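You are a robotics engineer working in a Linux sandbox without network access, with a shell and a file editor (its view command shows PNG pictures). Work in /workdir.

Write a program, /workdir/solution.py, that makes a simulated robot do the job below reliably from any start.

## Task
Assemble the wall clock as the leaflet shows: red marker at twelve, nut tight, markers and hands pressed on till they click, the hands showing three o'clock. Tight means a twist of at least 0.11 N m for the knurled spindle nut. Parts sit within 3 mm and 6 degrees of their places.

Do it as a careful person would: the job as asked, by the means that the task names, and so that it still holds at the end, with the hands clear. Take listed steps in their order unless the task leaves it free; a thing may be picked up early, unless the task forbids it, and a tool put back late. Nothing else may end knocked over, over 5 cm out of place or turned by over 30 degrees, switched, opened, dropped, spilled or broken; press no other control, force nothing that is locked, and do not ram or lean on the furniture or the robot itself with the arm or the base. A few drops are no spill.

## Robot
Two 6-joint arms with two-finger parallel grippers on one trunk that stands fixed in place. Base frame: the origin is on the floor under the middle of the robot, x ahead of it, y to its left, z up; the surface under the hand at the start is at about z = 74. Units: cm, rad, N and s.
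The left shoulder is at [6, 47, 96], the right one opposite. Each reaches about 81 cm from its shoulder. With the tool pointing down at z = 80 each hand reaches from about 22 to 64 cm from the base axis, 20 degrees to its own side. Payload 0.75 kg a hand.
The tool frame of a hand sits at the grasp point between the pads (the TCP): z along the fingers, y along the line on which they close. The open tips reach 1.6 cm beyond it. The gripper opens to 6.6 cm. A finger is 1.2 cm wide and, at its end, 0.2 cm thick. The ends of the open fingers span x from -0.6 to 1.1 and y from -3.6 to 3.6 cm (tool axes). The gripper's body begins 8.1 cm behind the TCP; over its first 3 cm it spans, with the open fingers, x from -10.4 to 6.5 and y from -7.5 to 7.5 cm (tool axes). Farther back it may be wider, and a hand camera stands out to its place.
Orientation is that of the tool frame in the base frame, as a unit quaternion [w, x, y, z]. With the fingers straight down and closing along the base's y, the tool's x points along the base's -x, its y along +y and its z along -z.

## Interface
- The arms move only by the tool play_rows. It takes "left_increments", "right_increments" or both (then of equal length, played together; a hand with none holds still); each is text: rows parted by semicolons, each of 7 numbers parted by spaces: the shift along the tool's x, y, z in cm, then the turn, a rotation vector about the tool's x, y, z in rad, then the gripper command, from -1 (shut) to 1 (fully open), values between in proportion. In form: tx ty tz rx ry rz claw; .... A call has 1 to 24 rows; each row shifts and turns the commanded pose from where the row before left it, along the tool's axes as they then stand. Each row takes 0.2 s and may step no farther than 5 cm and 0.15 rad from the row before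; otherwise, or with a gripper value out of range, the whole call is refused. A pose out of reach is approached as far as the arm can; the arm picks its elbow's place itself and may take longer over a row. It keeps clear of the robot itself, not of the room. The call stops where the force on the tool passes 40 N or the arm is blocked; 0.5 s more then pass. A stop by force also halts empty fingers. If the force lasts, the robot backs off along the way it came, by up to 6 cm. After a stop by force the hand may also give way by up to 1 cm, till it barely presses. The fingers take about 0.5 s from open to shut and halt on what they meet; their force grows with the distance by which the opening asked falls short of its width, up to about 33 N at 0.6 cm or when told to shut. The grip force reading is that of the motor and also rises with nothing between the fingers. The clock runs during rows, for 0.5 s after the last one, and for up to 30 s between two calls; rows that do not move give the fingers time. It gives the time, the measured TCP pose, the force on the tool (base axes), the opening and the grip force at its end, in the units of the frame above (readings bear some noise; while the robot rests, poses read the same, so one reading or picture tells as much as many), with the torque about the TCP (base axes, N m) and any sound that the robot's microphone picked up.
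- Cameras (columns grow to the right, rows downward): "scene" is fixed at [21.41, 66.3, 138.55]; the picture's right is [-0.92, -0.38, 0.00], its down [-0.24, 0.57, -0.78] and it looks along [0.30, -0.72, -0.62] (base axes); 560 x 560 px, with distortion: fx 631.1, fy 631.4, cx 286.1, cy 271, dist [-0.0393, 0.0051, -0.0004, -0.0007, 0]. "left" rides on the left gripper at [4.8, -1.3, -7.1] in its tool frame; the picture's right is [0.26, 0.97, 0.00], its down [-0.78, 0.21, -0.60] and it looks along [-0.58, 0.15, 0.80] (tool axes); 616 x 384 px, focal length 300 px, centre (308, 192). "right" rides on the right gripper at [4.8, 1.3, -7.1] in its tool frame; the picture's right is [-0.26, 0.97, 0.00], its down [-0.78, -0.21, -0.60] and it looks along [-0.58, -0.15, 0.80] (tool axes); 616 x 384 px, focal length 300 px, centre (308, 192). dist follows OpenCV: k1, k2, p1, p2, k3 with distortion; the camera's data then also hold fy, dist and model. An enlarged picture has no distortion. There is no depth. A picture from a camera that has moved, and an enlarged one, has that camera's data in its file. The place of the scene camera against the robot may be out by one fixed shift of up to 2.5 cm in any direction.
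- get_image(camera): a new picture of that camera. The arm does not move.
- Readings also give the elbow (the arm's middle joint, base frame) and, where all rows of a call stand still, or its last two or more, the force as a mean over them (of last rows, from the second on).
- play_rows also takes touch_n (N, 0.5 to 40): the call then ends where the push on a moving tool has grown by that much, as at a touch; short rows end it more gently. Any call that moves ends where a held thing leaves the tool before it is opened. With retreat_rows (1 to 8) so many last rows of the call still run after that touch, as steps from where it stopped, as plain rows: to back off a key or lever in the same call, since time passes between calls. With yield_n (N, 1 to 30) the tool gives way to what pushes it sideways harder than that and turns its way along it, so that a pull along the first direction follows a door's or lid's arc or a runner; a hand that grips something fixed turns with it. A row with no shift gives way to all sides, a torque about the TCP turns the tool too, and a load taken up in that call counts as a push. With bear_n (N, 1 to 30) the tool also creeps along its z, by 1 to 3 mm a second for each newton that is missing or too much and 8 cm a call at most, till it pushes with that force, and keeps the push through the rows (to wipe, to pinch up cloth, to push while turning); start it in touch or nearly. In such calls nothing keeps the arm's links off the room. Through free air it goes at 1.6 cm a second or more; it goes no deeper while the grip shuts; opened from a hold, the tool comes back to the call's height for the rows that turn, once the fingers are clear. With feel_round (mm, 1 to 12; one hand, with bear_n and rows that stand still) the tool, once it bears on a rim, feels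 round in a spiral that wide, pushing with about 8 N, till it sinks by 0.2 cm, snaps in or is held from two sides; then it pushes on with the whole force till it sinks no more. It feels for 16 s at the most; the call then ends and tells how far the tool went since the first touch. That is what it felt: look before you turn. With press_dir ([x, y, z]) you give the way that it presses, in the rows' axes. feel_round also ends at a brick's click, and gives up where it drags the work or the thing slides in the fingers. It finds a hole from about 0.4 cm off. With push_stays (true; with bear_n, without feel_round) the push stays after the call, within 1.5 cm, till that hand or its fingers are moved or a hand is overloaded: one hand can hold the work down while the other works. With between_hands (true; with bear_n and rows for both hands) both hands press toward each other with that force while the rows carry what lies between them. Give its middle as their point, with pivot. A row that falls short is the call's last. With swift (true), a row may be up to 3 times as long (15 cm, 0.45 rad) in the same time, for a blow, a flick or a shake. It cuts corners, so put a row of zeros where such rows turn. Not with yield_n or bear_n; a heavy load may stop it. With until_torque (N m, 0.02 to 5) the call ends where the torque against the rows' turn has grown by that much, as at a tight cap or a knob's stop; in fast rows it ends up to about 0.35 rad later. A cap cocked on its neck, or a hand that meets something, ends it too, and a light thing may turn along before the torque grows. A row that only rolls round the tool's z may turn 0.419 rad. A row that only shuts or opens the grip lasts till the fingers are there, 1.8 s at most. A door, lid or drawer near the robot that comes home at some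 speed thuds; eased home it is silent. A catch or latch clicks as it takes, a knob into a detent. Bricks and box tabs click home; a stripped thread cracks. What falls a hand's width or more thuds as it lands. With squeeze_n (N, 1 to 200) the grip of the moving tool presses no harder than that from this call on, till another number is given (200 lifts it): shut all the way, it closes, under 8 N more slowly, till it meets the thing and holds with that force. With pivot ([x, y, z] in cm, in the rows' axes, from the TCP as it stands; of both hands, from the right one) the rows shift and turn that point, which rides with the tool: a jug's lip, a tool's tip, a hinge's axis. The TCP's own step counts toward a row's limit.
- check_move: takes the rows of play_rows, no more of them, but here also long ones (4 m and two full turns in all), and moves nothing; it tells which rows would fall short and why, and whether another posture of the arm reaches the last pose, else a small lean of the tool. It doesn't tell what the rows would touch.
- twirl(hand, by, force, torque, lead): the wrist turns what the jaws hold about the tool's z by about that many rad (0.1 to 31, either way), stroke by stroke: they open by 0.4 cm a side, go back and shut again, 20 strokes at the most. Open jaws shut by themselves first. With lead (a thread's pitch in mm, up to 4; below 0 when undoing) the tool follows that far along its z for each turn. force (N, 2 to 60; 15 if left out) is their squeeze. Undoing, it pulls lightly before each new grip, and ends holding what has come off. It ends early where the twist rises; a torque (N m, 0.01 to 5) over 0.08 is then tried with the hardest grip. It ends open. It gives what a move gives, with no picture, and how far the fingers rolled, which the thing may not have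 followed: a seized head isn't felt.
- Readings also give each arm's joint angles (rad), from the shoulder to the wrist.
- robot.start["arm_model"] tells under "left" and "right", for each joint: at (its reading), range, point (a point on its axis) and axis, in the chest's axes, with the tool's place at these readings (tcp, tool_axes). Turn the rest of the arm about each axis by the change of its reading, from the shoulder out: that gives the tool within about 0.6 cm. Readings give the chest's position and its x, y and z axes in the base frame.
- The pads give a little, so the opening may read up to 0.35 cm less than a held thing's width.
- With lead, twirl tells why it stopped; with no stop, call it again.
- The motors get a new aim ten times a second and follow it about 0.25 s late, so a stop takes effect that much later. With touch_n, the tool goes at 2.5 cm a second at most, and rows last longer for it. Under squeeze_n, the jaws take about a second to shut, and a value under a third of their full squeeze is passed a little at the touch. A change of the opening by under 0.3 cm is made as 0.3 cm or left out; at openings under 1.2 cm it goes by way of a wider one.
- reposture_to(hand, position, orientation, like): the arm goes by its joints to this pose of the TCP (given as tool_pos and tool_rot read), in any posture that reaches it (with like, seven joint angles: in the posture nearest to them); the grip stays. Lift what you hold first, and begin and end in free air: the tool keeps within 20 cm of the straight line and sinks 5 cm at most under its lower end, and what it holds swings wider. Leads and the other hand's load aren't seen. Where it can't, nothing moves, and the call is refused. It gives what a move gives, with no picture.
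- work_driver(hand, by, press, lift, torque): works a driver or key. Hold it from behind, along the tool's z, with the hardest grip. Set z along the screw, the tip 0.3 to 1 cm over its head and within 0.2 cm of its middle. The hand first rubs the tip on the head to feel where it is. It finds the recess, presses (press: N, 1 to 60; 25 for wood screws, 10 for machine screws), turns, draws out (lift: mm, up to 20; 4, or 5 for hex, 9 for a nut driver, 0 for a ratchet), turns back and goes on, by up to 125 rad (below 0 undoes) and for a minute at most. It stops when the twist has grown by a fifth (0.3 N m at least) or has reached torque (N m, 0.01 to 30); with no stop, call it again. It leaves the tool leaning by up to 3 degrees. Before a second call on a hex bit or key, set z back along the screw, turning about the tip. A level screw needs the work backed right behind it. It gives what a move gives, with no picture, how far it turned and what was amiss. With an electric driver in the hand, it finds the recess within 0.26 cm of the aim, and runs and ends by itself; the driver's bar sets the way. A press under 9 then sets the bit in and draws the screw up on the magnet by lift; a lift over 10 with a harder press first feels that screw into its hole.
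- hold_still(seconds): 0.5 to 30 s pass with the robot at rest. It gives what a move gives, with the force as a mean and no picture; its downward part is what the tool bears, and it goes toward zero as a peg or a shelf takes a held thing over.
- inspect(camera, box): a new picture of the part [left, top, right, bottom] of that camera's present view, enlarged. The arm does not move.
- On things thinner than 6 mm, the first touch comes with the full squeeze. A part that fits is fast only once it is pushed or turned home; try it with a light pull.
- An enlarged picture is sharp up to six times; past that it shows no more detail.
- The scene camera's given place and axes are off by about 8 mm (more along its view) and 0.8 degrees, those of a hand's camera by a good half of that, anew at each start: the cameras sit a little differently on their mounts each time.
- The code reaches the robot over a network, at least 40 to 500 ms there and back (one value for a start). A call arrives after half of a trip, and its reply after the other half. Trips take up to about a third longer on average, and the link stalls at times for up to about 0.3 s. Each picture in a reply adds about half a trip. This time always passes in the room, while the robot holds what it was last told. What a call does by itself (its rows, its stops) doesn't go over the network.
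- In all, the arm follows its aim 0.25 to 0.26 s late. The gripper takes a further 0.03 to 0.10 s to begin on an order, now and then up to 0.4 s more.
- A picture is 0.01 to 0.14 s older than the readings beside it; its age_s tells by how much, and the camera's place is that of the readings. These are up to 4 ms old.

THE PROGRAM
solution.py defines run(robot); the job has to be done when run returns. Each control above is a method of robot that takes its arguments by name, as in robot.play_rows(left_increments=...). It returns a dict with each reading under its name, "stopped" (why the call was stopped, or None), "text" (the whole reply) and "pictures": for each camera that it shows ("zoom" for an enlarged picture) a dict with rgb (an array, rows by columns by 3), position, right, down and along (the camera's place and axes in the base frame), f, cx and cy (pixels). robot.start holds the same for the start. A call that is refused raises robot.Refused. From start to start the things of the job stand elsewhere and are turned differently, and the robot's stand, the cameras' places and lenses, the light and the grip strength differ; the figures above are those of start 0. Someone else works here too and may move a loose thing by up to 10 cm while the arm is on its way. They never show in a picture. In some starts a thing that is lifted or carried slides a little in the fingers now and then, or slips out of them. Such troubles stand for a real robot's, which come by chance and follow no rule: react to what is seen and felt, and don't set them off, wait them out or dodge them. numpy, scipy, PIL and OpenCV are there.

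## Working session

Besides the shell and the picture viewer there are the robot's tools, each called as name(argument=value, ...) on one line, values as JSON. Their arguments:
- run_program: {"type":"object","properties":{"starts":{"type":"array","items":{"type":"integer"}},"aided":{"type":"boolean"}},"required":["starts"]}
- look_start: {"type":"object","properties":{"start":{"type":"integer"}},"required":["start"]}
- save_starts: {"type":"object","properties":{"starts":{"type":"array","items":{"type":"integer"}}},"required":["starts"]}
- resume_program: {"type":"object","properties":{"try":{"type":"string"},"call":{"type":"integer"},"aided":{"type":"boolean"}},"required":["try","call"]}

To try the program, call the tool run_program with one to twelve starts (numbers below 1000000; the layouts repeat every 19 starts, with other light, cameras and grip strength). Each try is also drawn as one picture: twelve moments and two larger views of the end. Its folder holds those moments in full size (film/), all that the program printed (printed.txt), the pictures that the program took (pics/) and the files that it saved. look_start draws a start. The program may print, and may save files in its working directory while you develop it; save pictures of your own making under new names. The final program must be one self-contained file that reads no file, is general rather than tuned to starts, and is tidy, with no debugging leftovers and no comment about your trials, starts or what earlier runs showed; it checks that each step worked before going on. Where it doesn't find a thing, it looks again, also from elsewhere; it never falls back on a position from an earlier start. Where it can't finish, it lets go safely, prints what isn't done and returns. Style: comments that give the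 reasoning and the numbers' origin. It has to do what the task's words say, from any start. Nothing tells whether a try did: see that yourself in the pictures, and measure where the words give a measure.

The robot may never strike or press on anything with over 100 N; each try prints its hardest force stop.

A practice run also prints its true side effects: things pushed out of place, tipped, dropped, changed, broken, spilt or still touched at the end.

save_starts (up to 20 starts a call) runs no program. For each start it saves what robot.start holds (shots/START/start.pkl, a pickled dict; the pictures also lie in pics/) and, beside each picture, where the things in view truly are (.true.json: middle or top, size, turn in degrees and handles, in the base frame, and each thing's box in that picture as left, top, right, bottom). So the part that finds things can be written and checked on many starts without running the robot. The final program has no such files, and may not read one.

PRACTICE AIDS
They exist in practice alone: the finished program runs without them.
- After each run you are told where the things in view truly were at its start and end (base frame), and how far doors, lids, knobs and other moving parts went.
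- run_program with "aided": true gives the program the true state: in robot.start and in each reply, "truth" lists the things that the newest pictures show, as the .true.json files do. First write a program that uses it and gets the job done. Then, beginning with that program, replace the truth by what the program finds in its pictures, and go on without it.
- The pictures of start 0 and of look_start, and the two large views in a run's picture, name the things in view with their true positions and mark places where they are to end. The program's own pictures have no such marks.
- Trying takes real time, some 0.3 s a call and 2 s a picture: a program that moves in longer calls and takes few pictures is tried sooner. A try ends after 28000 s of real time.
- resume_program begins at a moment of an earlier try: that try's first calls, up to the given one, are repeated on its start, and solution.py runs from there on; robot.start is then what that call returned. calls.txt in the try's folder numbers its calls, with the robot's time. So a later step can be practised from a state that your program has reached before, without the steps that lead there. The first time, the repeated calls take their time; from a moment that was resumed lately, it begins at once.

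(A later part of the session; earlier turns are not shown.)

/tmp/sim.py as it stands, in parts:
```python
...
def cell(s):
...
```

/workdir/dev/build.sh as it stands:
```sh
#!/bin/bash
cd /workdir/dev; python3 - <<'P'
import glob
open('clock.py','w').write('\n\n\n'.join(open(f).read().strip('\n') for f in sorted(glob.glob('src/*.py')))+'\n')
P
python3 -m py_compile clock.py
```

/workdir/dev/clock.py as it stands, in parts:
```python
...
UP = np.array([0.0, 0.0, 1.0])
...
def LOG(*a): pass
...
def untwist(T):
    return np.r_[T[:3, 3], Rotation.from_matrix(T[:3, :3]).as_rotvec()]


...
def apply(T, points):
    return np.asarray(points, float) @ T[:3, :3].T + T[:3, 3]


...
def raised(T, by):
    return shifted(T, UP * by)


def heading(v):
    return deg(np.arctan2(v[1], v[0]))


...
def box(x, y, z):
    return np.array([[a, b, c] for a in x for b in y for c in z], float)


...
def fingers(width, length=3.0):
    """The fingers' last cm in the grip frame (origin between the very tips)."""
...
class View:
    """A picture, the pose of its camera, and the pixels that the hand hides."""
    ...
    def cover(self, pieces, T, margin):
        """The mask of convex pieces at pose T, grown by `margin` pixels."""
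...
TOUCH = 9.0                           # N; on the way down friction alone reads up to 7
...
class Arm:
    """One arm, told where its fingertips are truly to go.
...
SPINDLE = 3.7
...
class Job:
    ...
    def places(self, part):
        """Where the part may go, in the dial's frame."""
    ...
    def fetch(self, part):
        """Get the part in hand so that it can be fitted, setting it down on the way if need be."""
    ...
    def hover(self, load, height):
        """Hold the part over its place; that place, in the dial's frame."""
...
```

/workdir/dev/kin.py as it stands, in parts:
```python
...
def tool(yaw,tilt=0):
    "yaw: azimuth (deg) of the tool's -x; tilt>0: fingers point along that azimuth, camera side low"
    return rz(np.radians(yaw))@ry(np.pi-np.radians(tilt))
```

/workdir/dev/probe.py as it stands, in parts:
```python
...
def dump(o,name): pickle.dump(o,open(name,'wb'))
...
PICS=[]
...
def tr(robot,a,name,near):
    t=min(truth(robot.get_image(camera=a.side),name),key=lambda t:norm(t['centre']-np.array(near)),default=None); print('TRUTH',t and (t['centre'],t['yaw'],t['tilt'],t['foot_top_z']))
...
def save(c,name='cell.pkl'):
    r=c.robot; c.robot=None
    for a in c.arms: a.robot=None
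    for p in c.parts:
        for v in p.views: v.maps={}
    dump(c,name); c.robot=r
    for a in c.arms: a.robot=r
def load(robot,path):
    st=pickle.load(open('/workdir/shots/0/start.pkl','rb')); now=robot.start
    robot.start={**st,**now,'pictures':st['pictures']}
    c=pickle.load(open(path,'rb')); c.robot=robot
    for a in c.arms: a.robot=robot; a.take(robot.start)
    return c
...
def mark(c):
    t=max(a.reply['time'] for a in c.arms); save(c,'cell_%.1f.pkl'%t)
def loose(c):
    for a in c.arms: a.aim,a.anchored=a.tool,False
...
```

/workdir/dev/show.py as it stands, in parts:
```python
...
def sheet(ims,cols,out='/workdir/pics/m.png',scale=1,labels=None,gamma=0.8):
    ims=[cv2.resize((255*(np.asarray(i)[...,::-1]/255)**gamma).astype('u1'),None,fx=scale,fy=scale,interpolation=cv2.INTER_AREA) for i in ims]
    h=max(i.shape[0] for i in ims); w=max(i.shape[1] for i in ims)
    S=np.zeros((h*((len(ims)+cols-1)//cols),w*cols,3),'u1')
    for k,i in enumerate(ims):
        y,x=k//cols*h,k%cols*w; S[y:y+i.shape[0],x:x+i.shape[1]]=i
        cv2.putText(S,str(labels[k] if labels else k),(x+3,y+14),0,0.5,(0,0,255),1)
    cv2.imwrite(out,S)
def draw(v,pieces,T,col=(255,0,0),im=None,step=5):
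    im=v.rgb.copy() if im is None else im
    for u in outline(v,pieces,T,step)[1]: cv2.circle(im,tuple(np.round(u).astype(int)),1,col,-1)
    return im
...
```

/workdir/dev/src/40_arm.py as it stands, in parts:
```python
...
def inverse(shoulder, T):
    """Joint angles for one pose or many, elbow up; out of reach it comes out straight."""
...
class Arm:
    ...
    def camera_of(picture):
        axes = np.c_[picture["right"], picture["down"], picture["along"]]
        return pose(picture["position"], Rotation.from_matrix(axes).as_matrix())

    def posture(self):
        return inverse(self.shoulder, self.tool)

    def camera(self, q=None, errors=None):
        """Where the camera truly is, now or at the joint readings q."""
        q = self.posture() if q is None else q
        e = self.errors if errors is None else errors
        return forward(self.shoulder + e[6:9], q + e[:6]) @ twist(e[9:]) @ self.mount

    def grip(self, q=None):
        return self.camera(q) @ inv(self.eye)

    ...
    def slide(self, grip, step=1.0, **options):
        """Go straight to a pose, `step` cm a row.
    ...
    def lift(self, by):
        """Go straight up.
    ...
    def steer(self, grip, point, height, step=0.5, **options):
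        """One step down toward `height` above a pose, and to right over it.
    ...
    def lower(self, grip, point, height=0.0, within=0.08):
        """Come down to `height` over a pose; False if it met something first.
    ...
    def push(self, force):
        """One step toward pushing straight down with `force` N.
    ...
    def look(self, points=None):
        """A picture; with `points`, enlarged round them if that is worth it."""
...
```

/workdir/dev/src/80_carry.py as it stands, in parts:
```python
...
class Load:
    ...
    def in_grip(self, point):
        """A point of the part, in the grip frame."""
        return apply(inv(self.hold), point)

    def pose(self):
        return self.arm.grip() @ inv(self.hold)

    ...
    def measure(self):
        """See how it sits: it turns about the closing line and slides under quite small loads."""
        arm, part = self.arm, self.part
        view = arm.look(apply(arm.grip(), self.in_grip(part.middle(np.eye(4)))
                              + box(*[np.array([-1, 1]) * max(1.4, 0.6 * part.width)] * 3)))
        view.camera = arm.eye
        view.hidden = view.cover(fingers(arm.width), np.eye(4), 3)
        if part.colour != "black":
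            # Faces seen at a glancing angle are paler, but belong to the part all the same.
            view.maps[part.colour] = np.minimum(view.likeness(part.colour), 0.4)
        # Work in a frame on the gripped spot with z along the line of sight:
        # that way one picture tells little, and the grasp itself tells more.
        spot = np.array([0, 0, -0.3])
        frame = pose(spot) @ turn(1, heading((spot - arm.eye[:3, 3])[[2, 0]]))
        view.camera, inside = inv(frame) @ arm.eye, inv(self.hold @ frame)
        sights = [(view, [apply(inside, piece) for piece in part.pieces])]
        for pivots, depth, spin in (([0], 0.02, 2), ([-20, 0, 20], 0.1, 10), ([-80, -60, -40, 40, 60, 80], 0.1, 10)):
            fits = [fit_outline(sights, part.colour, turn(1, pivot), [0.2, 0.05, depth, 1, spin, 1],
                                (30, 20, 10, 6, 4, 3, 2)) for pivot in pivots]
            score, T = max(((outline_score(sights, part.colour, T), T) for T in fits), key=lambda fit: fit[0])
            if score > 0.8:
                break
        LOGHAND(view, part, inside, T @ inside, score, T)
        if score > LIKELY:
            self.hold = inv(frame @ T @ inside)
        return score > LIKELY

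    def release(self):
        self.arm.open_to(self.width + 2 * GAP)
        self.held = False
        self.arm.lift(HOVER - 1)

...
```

resume_program(try="031_start0", call=903, aided=true)

```text
start 0: the program ran to its end; ended at 1302 s after 44 calls; force stops 0; side effects: wc rosette is still touched; wc nut is still touched; picture: runs/032_start0/film.png
truly, at the start (base frame, cm): terrazzo clock dial middle [49.3, -5.9, 78.0], turned -91.0 degrees; centre rosette middle [61.9, 10.0, 76.3], turned -91.0 degrees; round hour marker middle [41.8, 10.1, 75.7], turned -31.0 degrees; round hour marker middle [46.0, 31.8, 75.7], turned 119.0 degrees; yellow square hour marker middle [51.6, 23.0, 76.6], turned -91.0 degrees; round hour marker middle [50.4, 8.4, 75.7], turned 13.0 degrees; round hour marker middle [51.5, 17.8, 76.6], turned -91.0 degrees; green square hour marker middle [51.1, -24.4, 76.6], turned -91.0 degrees; round hour marker middle [41.1, -21.5, 75.7], turned -43.0 degrees; round hour marker middle [40.0, -28.5, 75.7], turned -66.0 degrees; blue square hour marker middle [37.9, 17.8, 75.8], turned -143.0 degrees; round hour marker middle [54.4, -31.9, 75.7], turned -90.0 degrees; round hour marker middle [51.0, -34.8, 76.6], turned -91.0 degrees; red square hour marker middle [42.0, -37.3, 75.8], turned -66.0 degrees; knurled spindle nut middle [62.0, 18.5, 76.4], turned -91.0 degrees; short hour hand middle [62.5, -20.3, 76.3], turned -56.0 degrees
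truly, at the end (base frame, cm): terrazzo clock dial middle [49.2, -5.9, 78.0], turned -91.0 degrees; centre rosette middle [49.3, -5.8, 77.9], turned 28.0 degrees; round hour marker middle [53.8, 1.9, 77.7], turned -170.0 degrees; round hour marker middle [41.4, -10.3, 77.7], turned 101.0 degrees; yellow square hour marker middle [49.1, -14.9, 77.7], turned 88.0 degrees; round hour marker middle [57.1, -1.5, 77.7], turned -96.0 degrees; round hour marker middle [41.5, -1.3, 77.7], turned -85.0 degrees; round hour marker middle [57.0, -10.5, 77.7], turned -118.0 degrees; round hour marker middle [44.6, -13.6, 77.7], turned 138.0 degrees; blue square hour marker middle [49.4, 3.1, 77.7], turned 90.0 degrees; round hour marker middle [44.8, 2.0, 77.7], turned 163.0 degrees; round hour marker middle [53.6, -13.7, 77.7], turned -106.0 degrees; red square hour marker middle [58.2, -6.0, 77.7], turned 179.0 degrees; knurled spindle nut middle [49.2, -5.9, 78.8], turned -110.0 degrees; short hour hand middle [62.5, -20.3, 76.3], turned -56.0 degrees; long minute hand middle [62.7, -33.1, 76.5], turned -156.0 degrees
free [np.float64(-0.025), np.float64(-0.011), np.float64(-0.033), np.float64(-0.015), np.float64(0.056), np.float64(0.017), np.float64(0.08), np.float64(0.01), np.float64(-0.036), np.float64(-0.052), np.float64(-0.011)]
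0 0.017 lag 0.024 -0.217 [7. 7. 7.] [] -87.0
1 0.043 lag 0.027 -0.267 [-2. -1.  1.] [] None
2 0.074 lag 0.026 -0.234 [-0. -1. -1.] [] None
3 0.107 lag 0.024 -0.179 [-7. -6. -0.] [] -88.0
4 0.140 lag 0.021 -0.114 [6. 5. 3.] [] None
5 0.172 lag 0.018 -0.093 [-7. -6.  0.] [] None
6 0.199 lag 0.022 -0.068 [6. 5. 3.] [] -88.0
7 0.227 lag 0.023 -0.203 [-7. -6. -0.] [] None
8 0.253 lag 0.028 -0.274 [-8. -6. -1.] [] None
9 0.279 lag 0.032 -0.29 [2. 1. 1.] [] -89.0
10 0.319 lag 0.022 -0.251 [-7. -6. -0.] [] None
11 0.338 lag 0.033 -0.306 [-5. -3.  0.] [] None
12 0.369 lag 0.031 -0.364 [7. 6. 5.] [] -92.0
13 0.392 lag 0.038 -0.356 [-5. -5.  1.] [] None
14 0.472 lag 0.038 -0.435 [1. 2. 4.] [] None
15 0.546 lag 0.044 -0.513 [ 1. -0.  4.] [] -98.0
16 0.629 lag 0.041 -0.432 [-8. -6. -1.] [] None
17 0.717 lag 0.033 -0.362 [-5. -5.  5.] [] None
18 0.803 lag 0.027 -0.244 [-5. -3.  5.] [] -99.0
19 0.876 lag 0.034 -0.386 [-4. -3.  8.] [] None
20 0.962 lag 0.028 -0.325 [-8. -6.  4.] [] None
21 1.036 lag 0.035 -0.371 [-2. -0.  4.] [] -106.0
22 1.117 lag 0.034 -0.401 [-2.  1.  4.] [] None
23 1.195 lag 0.035 -0.361 [-10.  -7.   1.] [] None
```

```bash
cd /workdir
sed -i 's/\[0.2, 0.05, depth, 1, spin, 1\]/[0.2, 0.05, depth, yaw, spin, yaw]/; s/^        for pivots, depth, spin in/        yaw = 5 if part.kind in HANDS else 1\n&/' dev/src/80_carry.py; dev/build.sh
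cat > solution.py <<'E'
import sys,os; sys.path.insert(0,'/workdir/dev')
from probe import *
def hand_on(J,part,heights):
    c=J.cell; load=J.fetch(part); arm=load.arm; print(untwist(load.hold))
    seat=J.places(part)[0][2,3]
    place=J.hover(load,SPINDLE+3-seat); T=c.dial.pose@place@pose(-UP*seat)
    arm.slide(raised(T@load.hold,SPINDLE+1.7)); arm.lower(T@load.hold,load.in_grip(0*UP),SPINDLE+.5,.1)
    load.measure(); grip,pt=T@load.hold,load.in_grip(0*UP)
    arm.lower(grip,pt,SPINDLE+.4,.05); clock.LOG('over',arm,grip,pt)
    v=arm.look(apply(T,box([-1,1],[-1,1],[1.5,5.5]))); PICS.append((v,part.kind,load.pose(),T@pose(UP*seat)))
    for h in heights:
        arm.steer(grip,pt,h); clock.LOG(f'h{h}',arm,grip,pt)
        if arm.force[2]>TOUCH: break
    arm.look(apply(T,box([-1,1],[-1,1],[1.5,5.5]))); arm.sounds=[]
    for f in (9,9,11,13,16,19,22,25):
        arm.push(f); clock.LOG(f'guide{f}',arm,grip,pt)
        if arm.sounds: break
    arm.look(apply(T,box([-1,1],[-1,1],[1.5,5.5])))
    load.release(); arm.look(apply(T,box([-4,4],[-4,4],[0,4])))
    part.pose,part.fitted=c.dial.pose@place,True
    tr(c.robot,arm,part.kind,T[:3,3]); mark(c)
def run(robot):
    c=load(robot,'/workdir/runs/031_start0/cell.pkl'); J=Job(c); loose(c); c.arms[1].lift(4)
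    c.parts[13].pose=c.dial.pose@pose(UP*.8)
    try:
        hand_on(J,c.parts[14],[3.6,3.2,2.8,2.5,2.2])
        hand_on(J,c.parts[15],[3.6,3.3,3.1])
    except Trouble as e: print('TROUBLE',e)
    for p in PICS: p[0].maps={}
    dump(PICS,'pics.pkl'); save(c)
E
```

```text
(no output)
```

resume_program(try="031_start0", call=903, aided=true)

```text
start 0: the program ran to its end; ended at 1355 s after 92 calls; force stops 0; side effects: none; picture: runs/033_start0/film.png
truly, at the start (base frame, cm): terrazzo clock dial middle [49.3, -5.9, 78.0], turned -91.0 degrees; centre rosette middle [61.9, 10.0, 76.3], turned -91.0 degrees; round hour marker middle [41.8, 10.1, 75.7], turned -31.0 degrees; round hour marker middle [46.0, 31.8, 75.7], turned 119.0 degrees; yellow square hour marker middle [51.6, 23.0, 76.6], turned -91.0 degrees; round hour marker middle [50.4, 8.4, 75.7], turned 13.0 degrees; round hour marker middle [51.5, 17.8, 76.6], turned -91.0 degrees; green square hour marker middle [51.1, -24.4, 76.6], turned -91.0 degrees; round hour marker middle [41.1, -21.5, 75.7], turned -43.0 degrees; round hour marker middle [40.0, -28.5, 75.7], turned -66.0 degrees; blue square hour marker middle [37.9, 17.8, 75.8], turned -143.0 degrees; round hour marker middle [54.4, -31.9, 75.7], turned -90.0 degrees; round hour marker middle [51.0, -34.8, 76.6], turned -91.0 degrees; red square hour marker middle [42.0, -37.3, 75.8], turned -66.0 degrees; knurled spindle nut middle [62.0, 18.5, 76.4], turned -91.0 degrees; short hour hand middle [62.5, -20.3, 76.3], turned -56.0 degrees
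truly, at the end (base frame, cm): terrazzo clock dial middle [49.2, -5.9, 78.0], turned -91.0 degrees; centre rosette middle [49.3, -5.8, 77.9], turned 29.0 degrees; round hour marker middle [53.8, 1.8, 77.7], turned -169.0 degrees; yellow square hour marker middle [49.1, -14.9, 77.7], turned 88.0 degrees; round hour marker middle [41.5, -1.3, 77.7], turned -85.0 degrees; round hour marker middle [57.0, -10.5, 77.7], turned -118.0 degrees; round hour marker middle [44.6, -13.6, 77.7], turned 138.0 degrees; blue square hour marker middle [49.3, 3.1, 77.7], turned 90.0 degrees; round hour marker middle [44.8, 2.0, 77.7], turned 164.0 degrees; round hour marker middle [53.6, -13.7, 77.7], turned -106.0 degrees; red square hour marker middle [58.2, -6.0, 77.7], turned 179.0 degrees; knurled spindle nut middle [49.2, -5.9, 78.8], turned -86.0 degrees; short hour hand middle [49.2, -7.4, 79.9], turned -92.0 degrees; long minute hand middle [52.1, -5.9, 81.0], turned -91.0 degrees; clock work board middle [53.3, -5.9, 75.2], turned -91.0 degrees; clock leaflet middle [83.5, -0.6, 87.3], turned -90.0 degrees
black hour hand right 0.3 20 False
   down [-0.1  0.7  1.4] F [-7 -3  4] w 2.25 
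[ 0.    0.2   0.76 -2.03  2.03  0.38]
  dial True [-0.13  0.17 -0.3 ] [ 0.02  0.1  -0.01] 231
   inhand [-1.6 -0.   0. ] [ 3.1  2.8 -1.7] 0.93
   inhand [-0.1  0.1  0. ] [1.2 0.9 0.3] 0.96
   over [ 0.2  0.  37.4] F [ 7  5 -2] w 1.29 
   h3.6 [-0.3  0.3 37.6] F [-1 -1 -2] w 1.29 
   h3.2 [ 0.3  1.2 38.2] F [2 3 0] w 1.29 
   h2.8 [ 2.6  2.2 37. ] F [4 2 2] w 1.29 
   h2.5 [ 2.1  1.9 36.1] F [ 1  2 13] w 1.29 
   guide9 [ 2.2  1.9 36. ] F [ 1  2 11] w 1.29 
   guide9 [ 2.2  1.9 36. ] F [-4 -5  8] w 1.29 
   guide11 [ 2.2  1.9 36.1] F [-5 -4 12] w 1.29 
   guide13 [ 0.   0.  28.8] F [2 2 5] w 1.29 
   guide16 [ 0.  -0.1 23.8] F [6 4 7] w 1.29 
   guide19 [ 0.2  0.  19.6] F [ 8  8 16] w 1.29 
   guide22 [ 0.2  0.1 19.5] F [-2 -4 18] w 1.29 
   guide25 [ 0.5  0.2 18.8] F [ 5  4 25] w 1.29 snap 
TRUTH ([49.2, -7.4, 79.9], -92.0, 0, [79.4, 80.3])
teal minute hand right 0.1 20 False
   down [ 0.1 -0.7 -4.7] F [-5 -2  2] w 2.3 
[ 0.17  0.04 -0.14 -0.37  2.79  0.06]
  dial True [ 0.06 -0.1   0.22] [-0.05  0.02 -0.02] 195
   inhand [-0.5  0.1  0. ] [-0.6  1.3  0.9] 0.87
   inhand [0.1 0.  0. ] [-0.1 -0.1  0.2] 0.87
   over [-0.3  0.1 38.3] F [-7 -8  1] w 1.29 
   h3.6 [-0.5  0.  37. ] F [-7 -7  2] w 1.29 
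   h3.3 [-0.4  0.7 34.5] F [ 0 -2  6] w 1.29 
   h3.1 [-0.3  0.2 31.9] F [-8 -7  4] w 1.29 
   guide9 [-0.1  0.4 31.4] F [-5 -5 10] w 1.29 
   guide9 [-0.4  0.3 31.3] F [-1  2 12] w 1.29 
   guide11 [-0.4  0.4 31.3] F [-5 -6 12] w 1.29 
   guide13 [-0.6  0.4 31.1] F [ 2  3 13] w 1.29 
   guide16 [-0.6  0.5 31. ] F [ 5  5 17] w 1.29 
   guide19 [-0.6  0.5 31. ] F [-6 -5 14] w 1.29 
   guide22 [-0.5  0.5 30.2] F [ 4  5 22] w 1.31 snap 
TRUTH ([52.1, -5.9, 81.0], -91.0, 0, [80.4, 81.7])
```

```bash
cd /workdir
cat >> dev/probe.py <<'E'
TRACE=[False]
_play=Arm.play
def _traced(self,aims,**k):
    q0=inverse(self.shoulder,self.aim); p0=self.tool[:3,3].copy(); a0=self.aim[:3,3].copy(); m0=self.posture()
    r=_play(self,aims,**k)
    if TRACE[0]:
        qc=inverse(self.shoulder,self.aim); f=lambda v:' '.join('%4d'%x for x in np.round(v))
        print('%-6s'%sys._getframe(1).f_code.co_name[:6],'cmd',f((self.aim[:3,3]-a0)*10),'| mv',f((self.tool[:3,3]-p0)*10),'| dqc',f((qc-q0)[:5]*1e3),'| lag',f((qc-self.posture())[:5]*1e3),'| F',f(self.force),'q2 %.2f'%qc[2])
    return r
Arm.play=_traced
E
python3 - <<'E'
s=open('/workdir/solution.py').read()
s=s.replace("    place=J.hover(","    TRACE[0]=True\n    place=J.hover(").replace("        hand_on(J,c.parts[15],[3.6,3.3,3.1])\n","").replace("clock.LOG(f'guide{f}',arm,grip,pt)","").replace("    load.release();","    TRACE[0]=False; load.release();")
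open('/workdir/solution.py','w').write(s)
E
```

```text
(no output)
```

resume_program(try="031_start0", call=903, aided=true)

```text
start 0: the program ran to its end; ended at 1297 s after 37 calls; force stops 0; side effects: none; picture: runs/034_start0/film.png
truly, at the start (base frame, cm): terrazzo clock dial middle [49.3, -5.9, 78.0], turned -91.0 degrees; centre rosette middle [61.9, 10.0, 76.3], turned -91.0 degrees; round hour marker middle [41.8, 10.1, 75.7], turned -31.0 degrees; round hour marker middle [46.0, 31.8, 75.7], turned 119.0 degrees; yellow square hour marker middle [51.6, 23.0, 76.6], turned -91.0 degrees; round hour marker middle [50.4, 8.4, 75.7], turned 13.0 degrees; round hour marker middle [51.5, 17.8, 76.6], turned -91.0 degrees; green square hour marker middle [51.1, -24.4, 76.6], turned -91.0 degrees; round hour marker middle [41.1, -21.5, 75.7], turned -43.0 degrees; round hour marker middle [40.0, -28.5, 75.7], turned -66.0 degrees; blue square hour marker middle [37.9, 17.8, 75.8], turned -143.0 degrees; round hour marker middle [54.4, -31.9, 75.7], turned -90.0 degrees; round hour marker middle [51.0, -34.8, 76.6], turned -91.0 degrees; red square hour marker middle [42.0, -37.3, 75.8], turned -66.0 degrees; knurled spindle nut middle [62.0, 18.5, 76.4], turned -91.0 degrees; short hour hand middle [62.5, -20.3, 76.3], turned -56.0 degrees
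truly, at the end (base frame, cm): terrazzo clock dial middle [49.2, -5.9, 78.0], turned -91.0 degrees; centre rosette middle [49.3, -5.8, 77.9], turned 29.0 degrees; round hour marker middle [53.8, 1.8, 77.7], turned -169.0 degrees; yellow square hour marker middle [49.1, -14.9, 77.7], turned 88.0 degrees; round hour marker middle [57.1, -1.5, 77.7], turned -96.0 degrees; round hour marker middle [41.5, -1.3, 77.7], turned -85.0 degrees; round hour marker middle [44.6, -13.6, 77.7], turned 138.0 degrees; blue square hour marker middle [49.3, 3.1, 77.7], turned 90.0 degrees; round hour marker middle [44.8, 2.0, 77.7], turned 164.0 degrees; round hour marker middle [53.6, -13.7, 77.7], turned -106.0 degrees; red square hour marker middle [58.2, -6.0, 77.7], turned 179.0 degrees; knurled spindle nut middle [49.2, -5.9, 78.8], turned -86.0 degrees; short hour hand middle [49.2, -7.4, 79.9], turned -90.0 degrees; long minute hand middle [62.7, -33.1, 76.5], turned -156.0 degrees; clock work board middle [53.3, -5.9, 75.2], turned -91.0 degrees; clock leaflet middle [83.5, -0.6, 87.3], turned -90.0 degrees
 1.01
  dial True [-0.12 -0.17 -0.02] [ 0.04  0.   -0.01] 208
   inhand [-1.7 -0.2  0. ] [1.2 2.3 0.9] 0.93
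slide  cmd    1    2  -11 | mv    3    3  -12 | dqc    9   -7   63  -44  -90 | lag    3  -13   -3  -10   -4 | F    4    3    2 q2 1.07
steer  cmd   -1    0   -6 | mv   -1   -1   -5 | dqc    0    7    6    2   -7 | lag    1   -8  -12   -1    3 | F   -5   -5    1 q2 1.08
steer  cmd    0    0   -6 | mv    0    0   -3 | dqc    0    8    6   -2  -14 | lag    1   -4   -8   -2   -5 | F   -2   -3    3 q2 1.09
steer  cmd    0    0   -3 | mv    0    1   -3 | dqc    0    4    3   -1   -8 | lag    2   -6   -3   -5   -7 | F   -1   -2    3 q2 1.09
   inhand [-0. -0.  0.] [ 0.5  0.6 -0. ] 0.95
   over [-0.2 -0.  41.3] F [-1 -2  3] w 1.29 
steer  cmd    0    0   -5 | mv    0    1   -5 | dqc    0    7    5   -4  -12 | lag    1  -10    4   -6  -14 | F   -2   -3    2 q2 1.09
   h3.6 [-0.   0.7 36.3] F [-2 -3  2] w 1.29 
steer  cmd    0   -1   -4 | mv    1    1   -1 | dqc    0    6    4   -4   -7 | lag    1   -5    6   -8  -10 | F    0    1    4 q2 1.10
   h3.2 [ 1.2  1.9 35.6] F [0 1 4] w 1.29 
steer  cmd   -1   -2   -8 | mv   -1   -2   -8 | dqc    0   11    6   -4   -5 | lag    1   -1   -5    0    3 | F   -5   -5    4 q2 1.10
   h2.8 [ 0.5 -0.1 27.5] F [-5 -5  4] w 1.29 
steer  cmd    0    0   -3 | mv    0    0    0 | dqc    0    4    2    2   -4 | lag    1    2   -2    1   -1 | F   -4   -7    5 q2 1.11
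   h2.5 [ 0.6  0.  27.4] F [-4 -7  5] w 1.29 
steer  cmd   -1    0   -6 | mv    0    0   -6 | dqc    0    8    4    0   -9 | lag    0   -1    2    8   -1 | F    2    2    5 q2 1.11
   h2.2 [ 1.   0.3 21.6] F [2 2 5] w 1.29 
push   cmd   -1   -1   -4 | mv    0    0   -2 | dqc    0    7    1    1   -1 | lag    0    3    2    7    0 | F    1    0    6 q2 1.11
push   cmd    0   -1   -3 | mv    0    0   -1 | dqc   -1    5    1    0    0 | lag   -1    9    0   10    4 | F   -2   -1   13 q2 1.11
push   cmd    0    1    2 | mv    0    0    0 | dqc    1   -3    0    1    1 | lag    1    7   -2    6    6 | F   -4   -5    7 q2 1.11
push   cmd   -3   -5  -12 | mv    0    0    0 | dqc   -1   16    7    2    4 | lag    0   23    5    9   11 | F    5    6   15 q2 1.12
push   cmd    1    2    2 | mv    0    0    0 | dqc    1   -1   -3   -1   -4 | lag   -1   22    1   11    6 | F    1    1   15 q2 1.11
push   cmd   -2   -1   -6 | mv    0    0   -1 | dqc    0    9    2    1   -1 | lag    0   29    0   14   12 | F    5    4   18 q2 1.12
TRUTH ([49.2, -7.4, 79.9], -90.0, 0, [79.4, 80.3])
```

```bash
cd /workdir; cat >> dev/show.py <<'E'
def saved_view(c,f,side):
    import json; from PIL import Image
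    pic=json.load(open(f[:-3]+'json')); pic['rgb']=np.array(Image.open(f).convert('RGB')); a=c.arms[side=='right']
    q=inverse(a.shoulder,Arm.camera_of(pic)@inv(a.mount)); v=View(pic,a.camera(q),a.white)
    v.hidden=v.cover(fingers(2.4,6.7),a.grip(q),v.f/150); return v
E
ls runs/033_start0/pics | grep png | tail -n 22 | tr '\n' ' '
cat > /tmp/f.py <<'E'
import sys,glob; sys.path.insert(0,'/workdir/dev')
from show import *
ims=[]
c=pickle.load(open('/workdir/runs/029_start0/cell.pkl','rb')); c2=pickle.load(open('/workdir/runs/033_start0/cell.pkl','rb'))
Z=sorted(glob.glob('/workdir/runs/033_start0/pics/*zoom.png'),key=lambda f:int(f.split('/')[-1].split('_')[0]))
for cc,f,side,k in ((c,'/workdir/runs/029_start0/pics/886_zoom.png','left',13),(c,'/workdir/runs/029_start0/pics/851_zoom.png','left',12),(c2,Z[-8],'right',14),(c2,Z[-1],'right',15),(c2,Z[-11],'right',13),(c2,Z[-1],'right',14)):
    v=saved_view(cc,f,side); p=cc.parts[k]; o=[]
    for z in ((0.8,1.15,1.5) if k==13 else [SEATS[p.kind][2,3]]):
        T0=cc.dial.pose@SEATS[p.kind]; T0=raised(T0,z-SEATS[p.kind][2,3])
        s,T=p.fit([v],T0,[.02,.02,.3,.5,.5,10]); o.append((s,T)); print(p.kind,z,'%.2f'%s,(inv(cc.dial.pose)@T)[:3,3],heading((inv(cc.dial.pose)@T)[:3,0]).round(1))
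    ims.append(draw(v,p.pieces,max(o,key=lambda o:o[0])[1],(0,0,255)))
sheet(ims,2,scale=.9)
E
python3 /tmp/f.py
```

```text
1004_zoom.png 1007_zoom.png 1012_zoom.png 1021_zoom.png 1024_zoom.png 1025_right.png 1028_zoom.png 1040_right.png 1041_zoom.png 1045_zoom.png 1052_zoom.png 1056_zoom.png 1064_zoom.png 1067_zoom.png 1068_right.png 975_right.png 980_zoom.png 997_right.png 998_zoom.png nut 0.8 0.30 [ 0.   -0.    1.06] 0.2
nut 1.15 0.70 [0.01 0.01 1.56] -1.4
nut 1.5 0.70 [0.01 0.01 1.56] -0.7
rosette 0.0 0.94 [ 0.    0.02 -0.04] -1.3
hour hand 1.87 0.84 [-0.   -0.01  1.91] -91.1
minute hand 2.88 1.00 [ 0.   -0.01  2.89] 0.0
nut 0.8 0.84 [ 0.   -0.    0.81] 0.6
nut 1.15 0.83 [-0.    0.    0.81] 0.3
nut 1.5 0.34 [-0.   0.   1.3] -2.3
hour hand 1.87 0.80 [-0.   -0.    1.93] -91.1
```

View /workdir/pics/m.png

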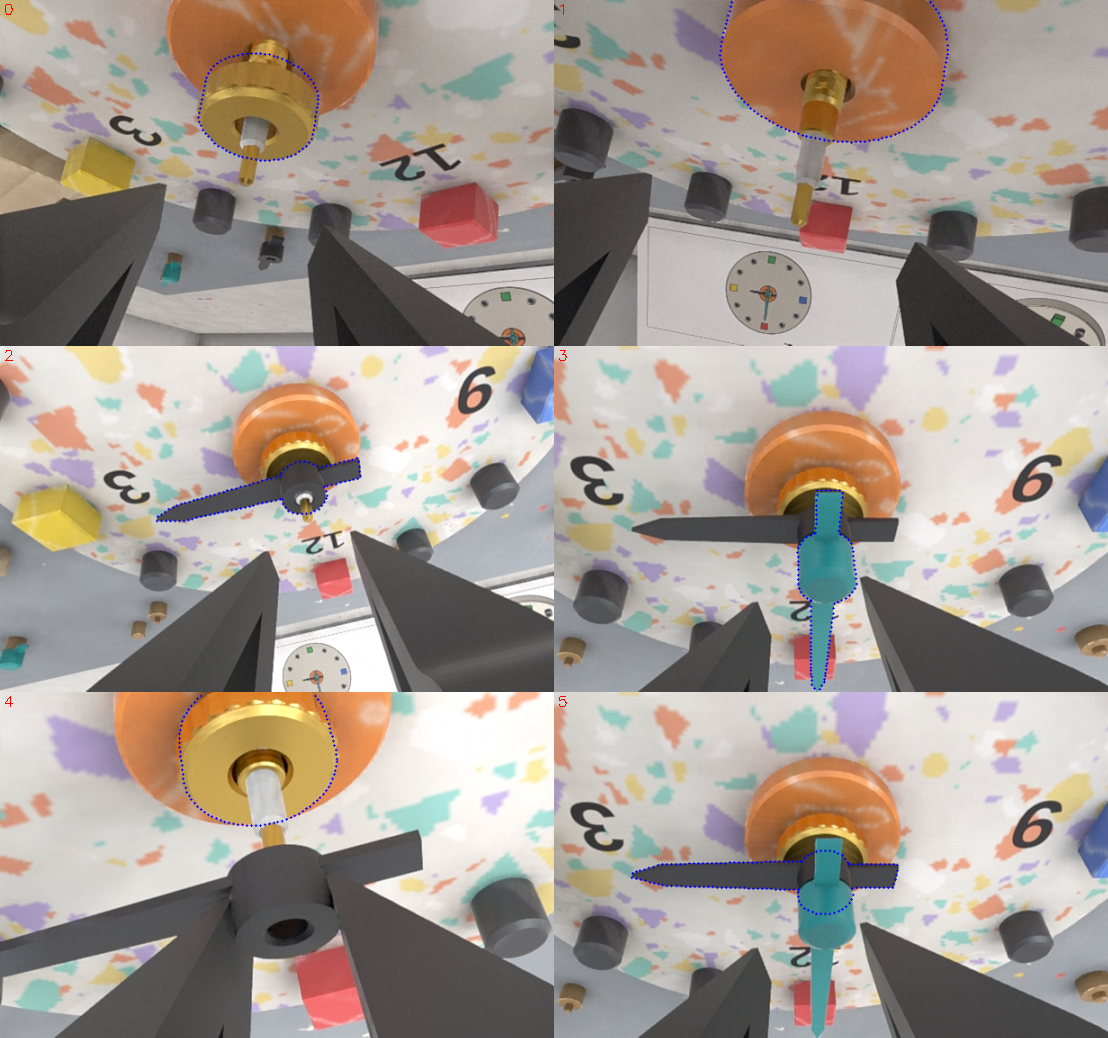

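```bash
cd /workdir; ls; wc -l dev/src/* dev/*.py; cat dev/build.sh
```

```text
dev
mont.py
pics
runs
shots
solution.py
start0
   100 dev/src/10_geometry.py
    76 dev/src/20_shapes.py
   176 dev/src/30_view.py
   293 dev/src/40_arm.py
    42 dev/src/45_room.py
   145 dev/src/50_dial.py
   143 dev/src/55_parts.py
   161 dev/src/60_cell.py
   125 dev/src/65_survey.py
   119 dev/src/70_plan.py
   127 dev/src/80_carry.py
    73 dev/src/85_job.py
    40 dev/base.py
    54 dev/cal1.py
    35 dev/cal2.py
    37 dev/cal3.py
  1602 dev/clock.py
    41 dev/fingerfit.py
    29 dev/kin.py
   135 dev/probe.py
    37 dev/show.py
    19 dev/stiff.py
    12 dev/t1.py
    17 dev/tips.py
  3638 total
#!/bin/bash
cd /workdir/dev; python3 - <<'P'
import glob
open('clock.py','w').write('\n\n\n'.join(open(f).read().strip('\n') for f in sorted(glob.glob('src/*.py')))+'\n')
P
python3 -m py_compile clock.py
```

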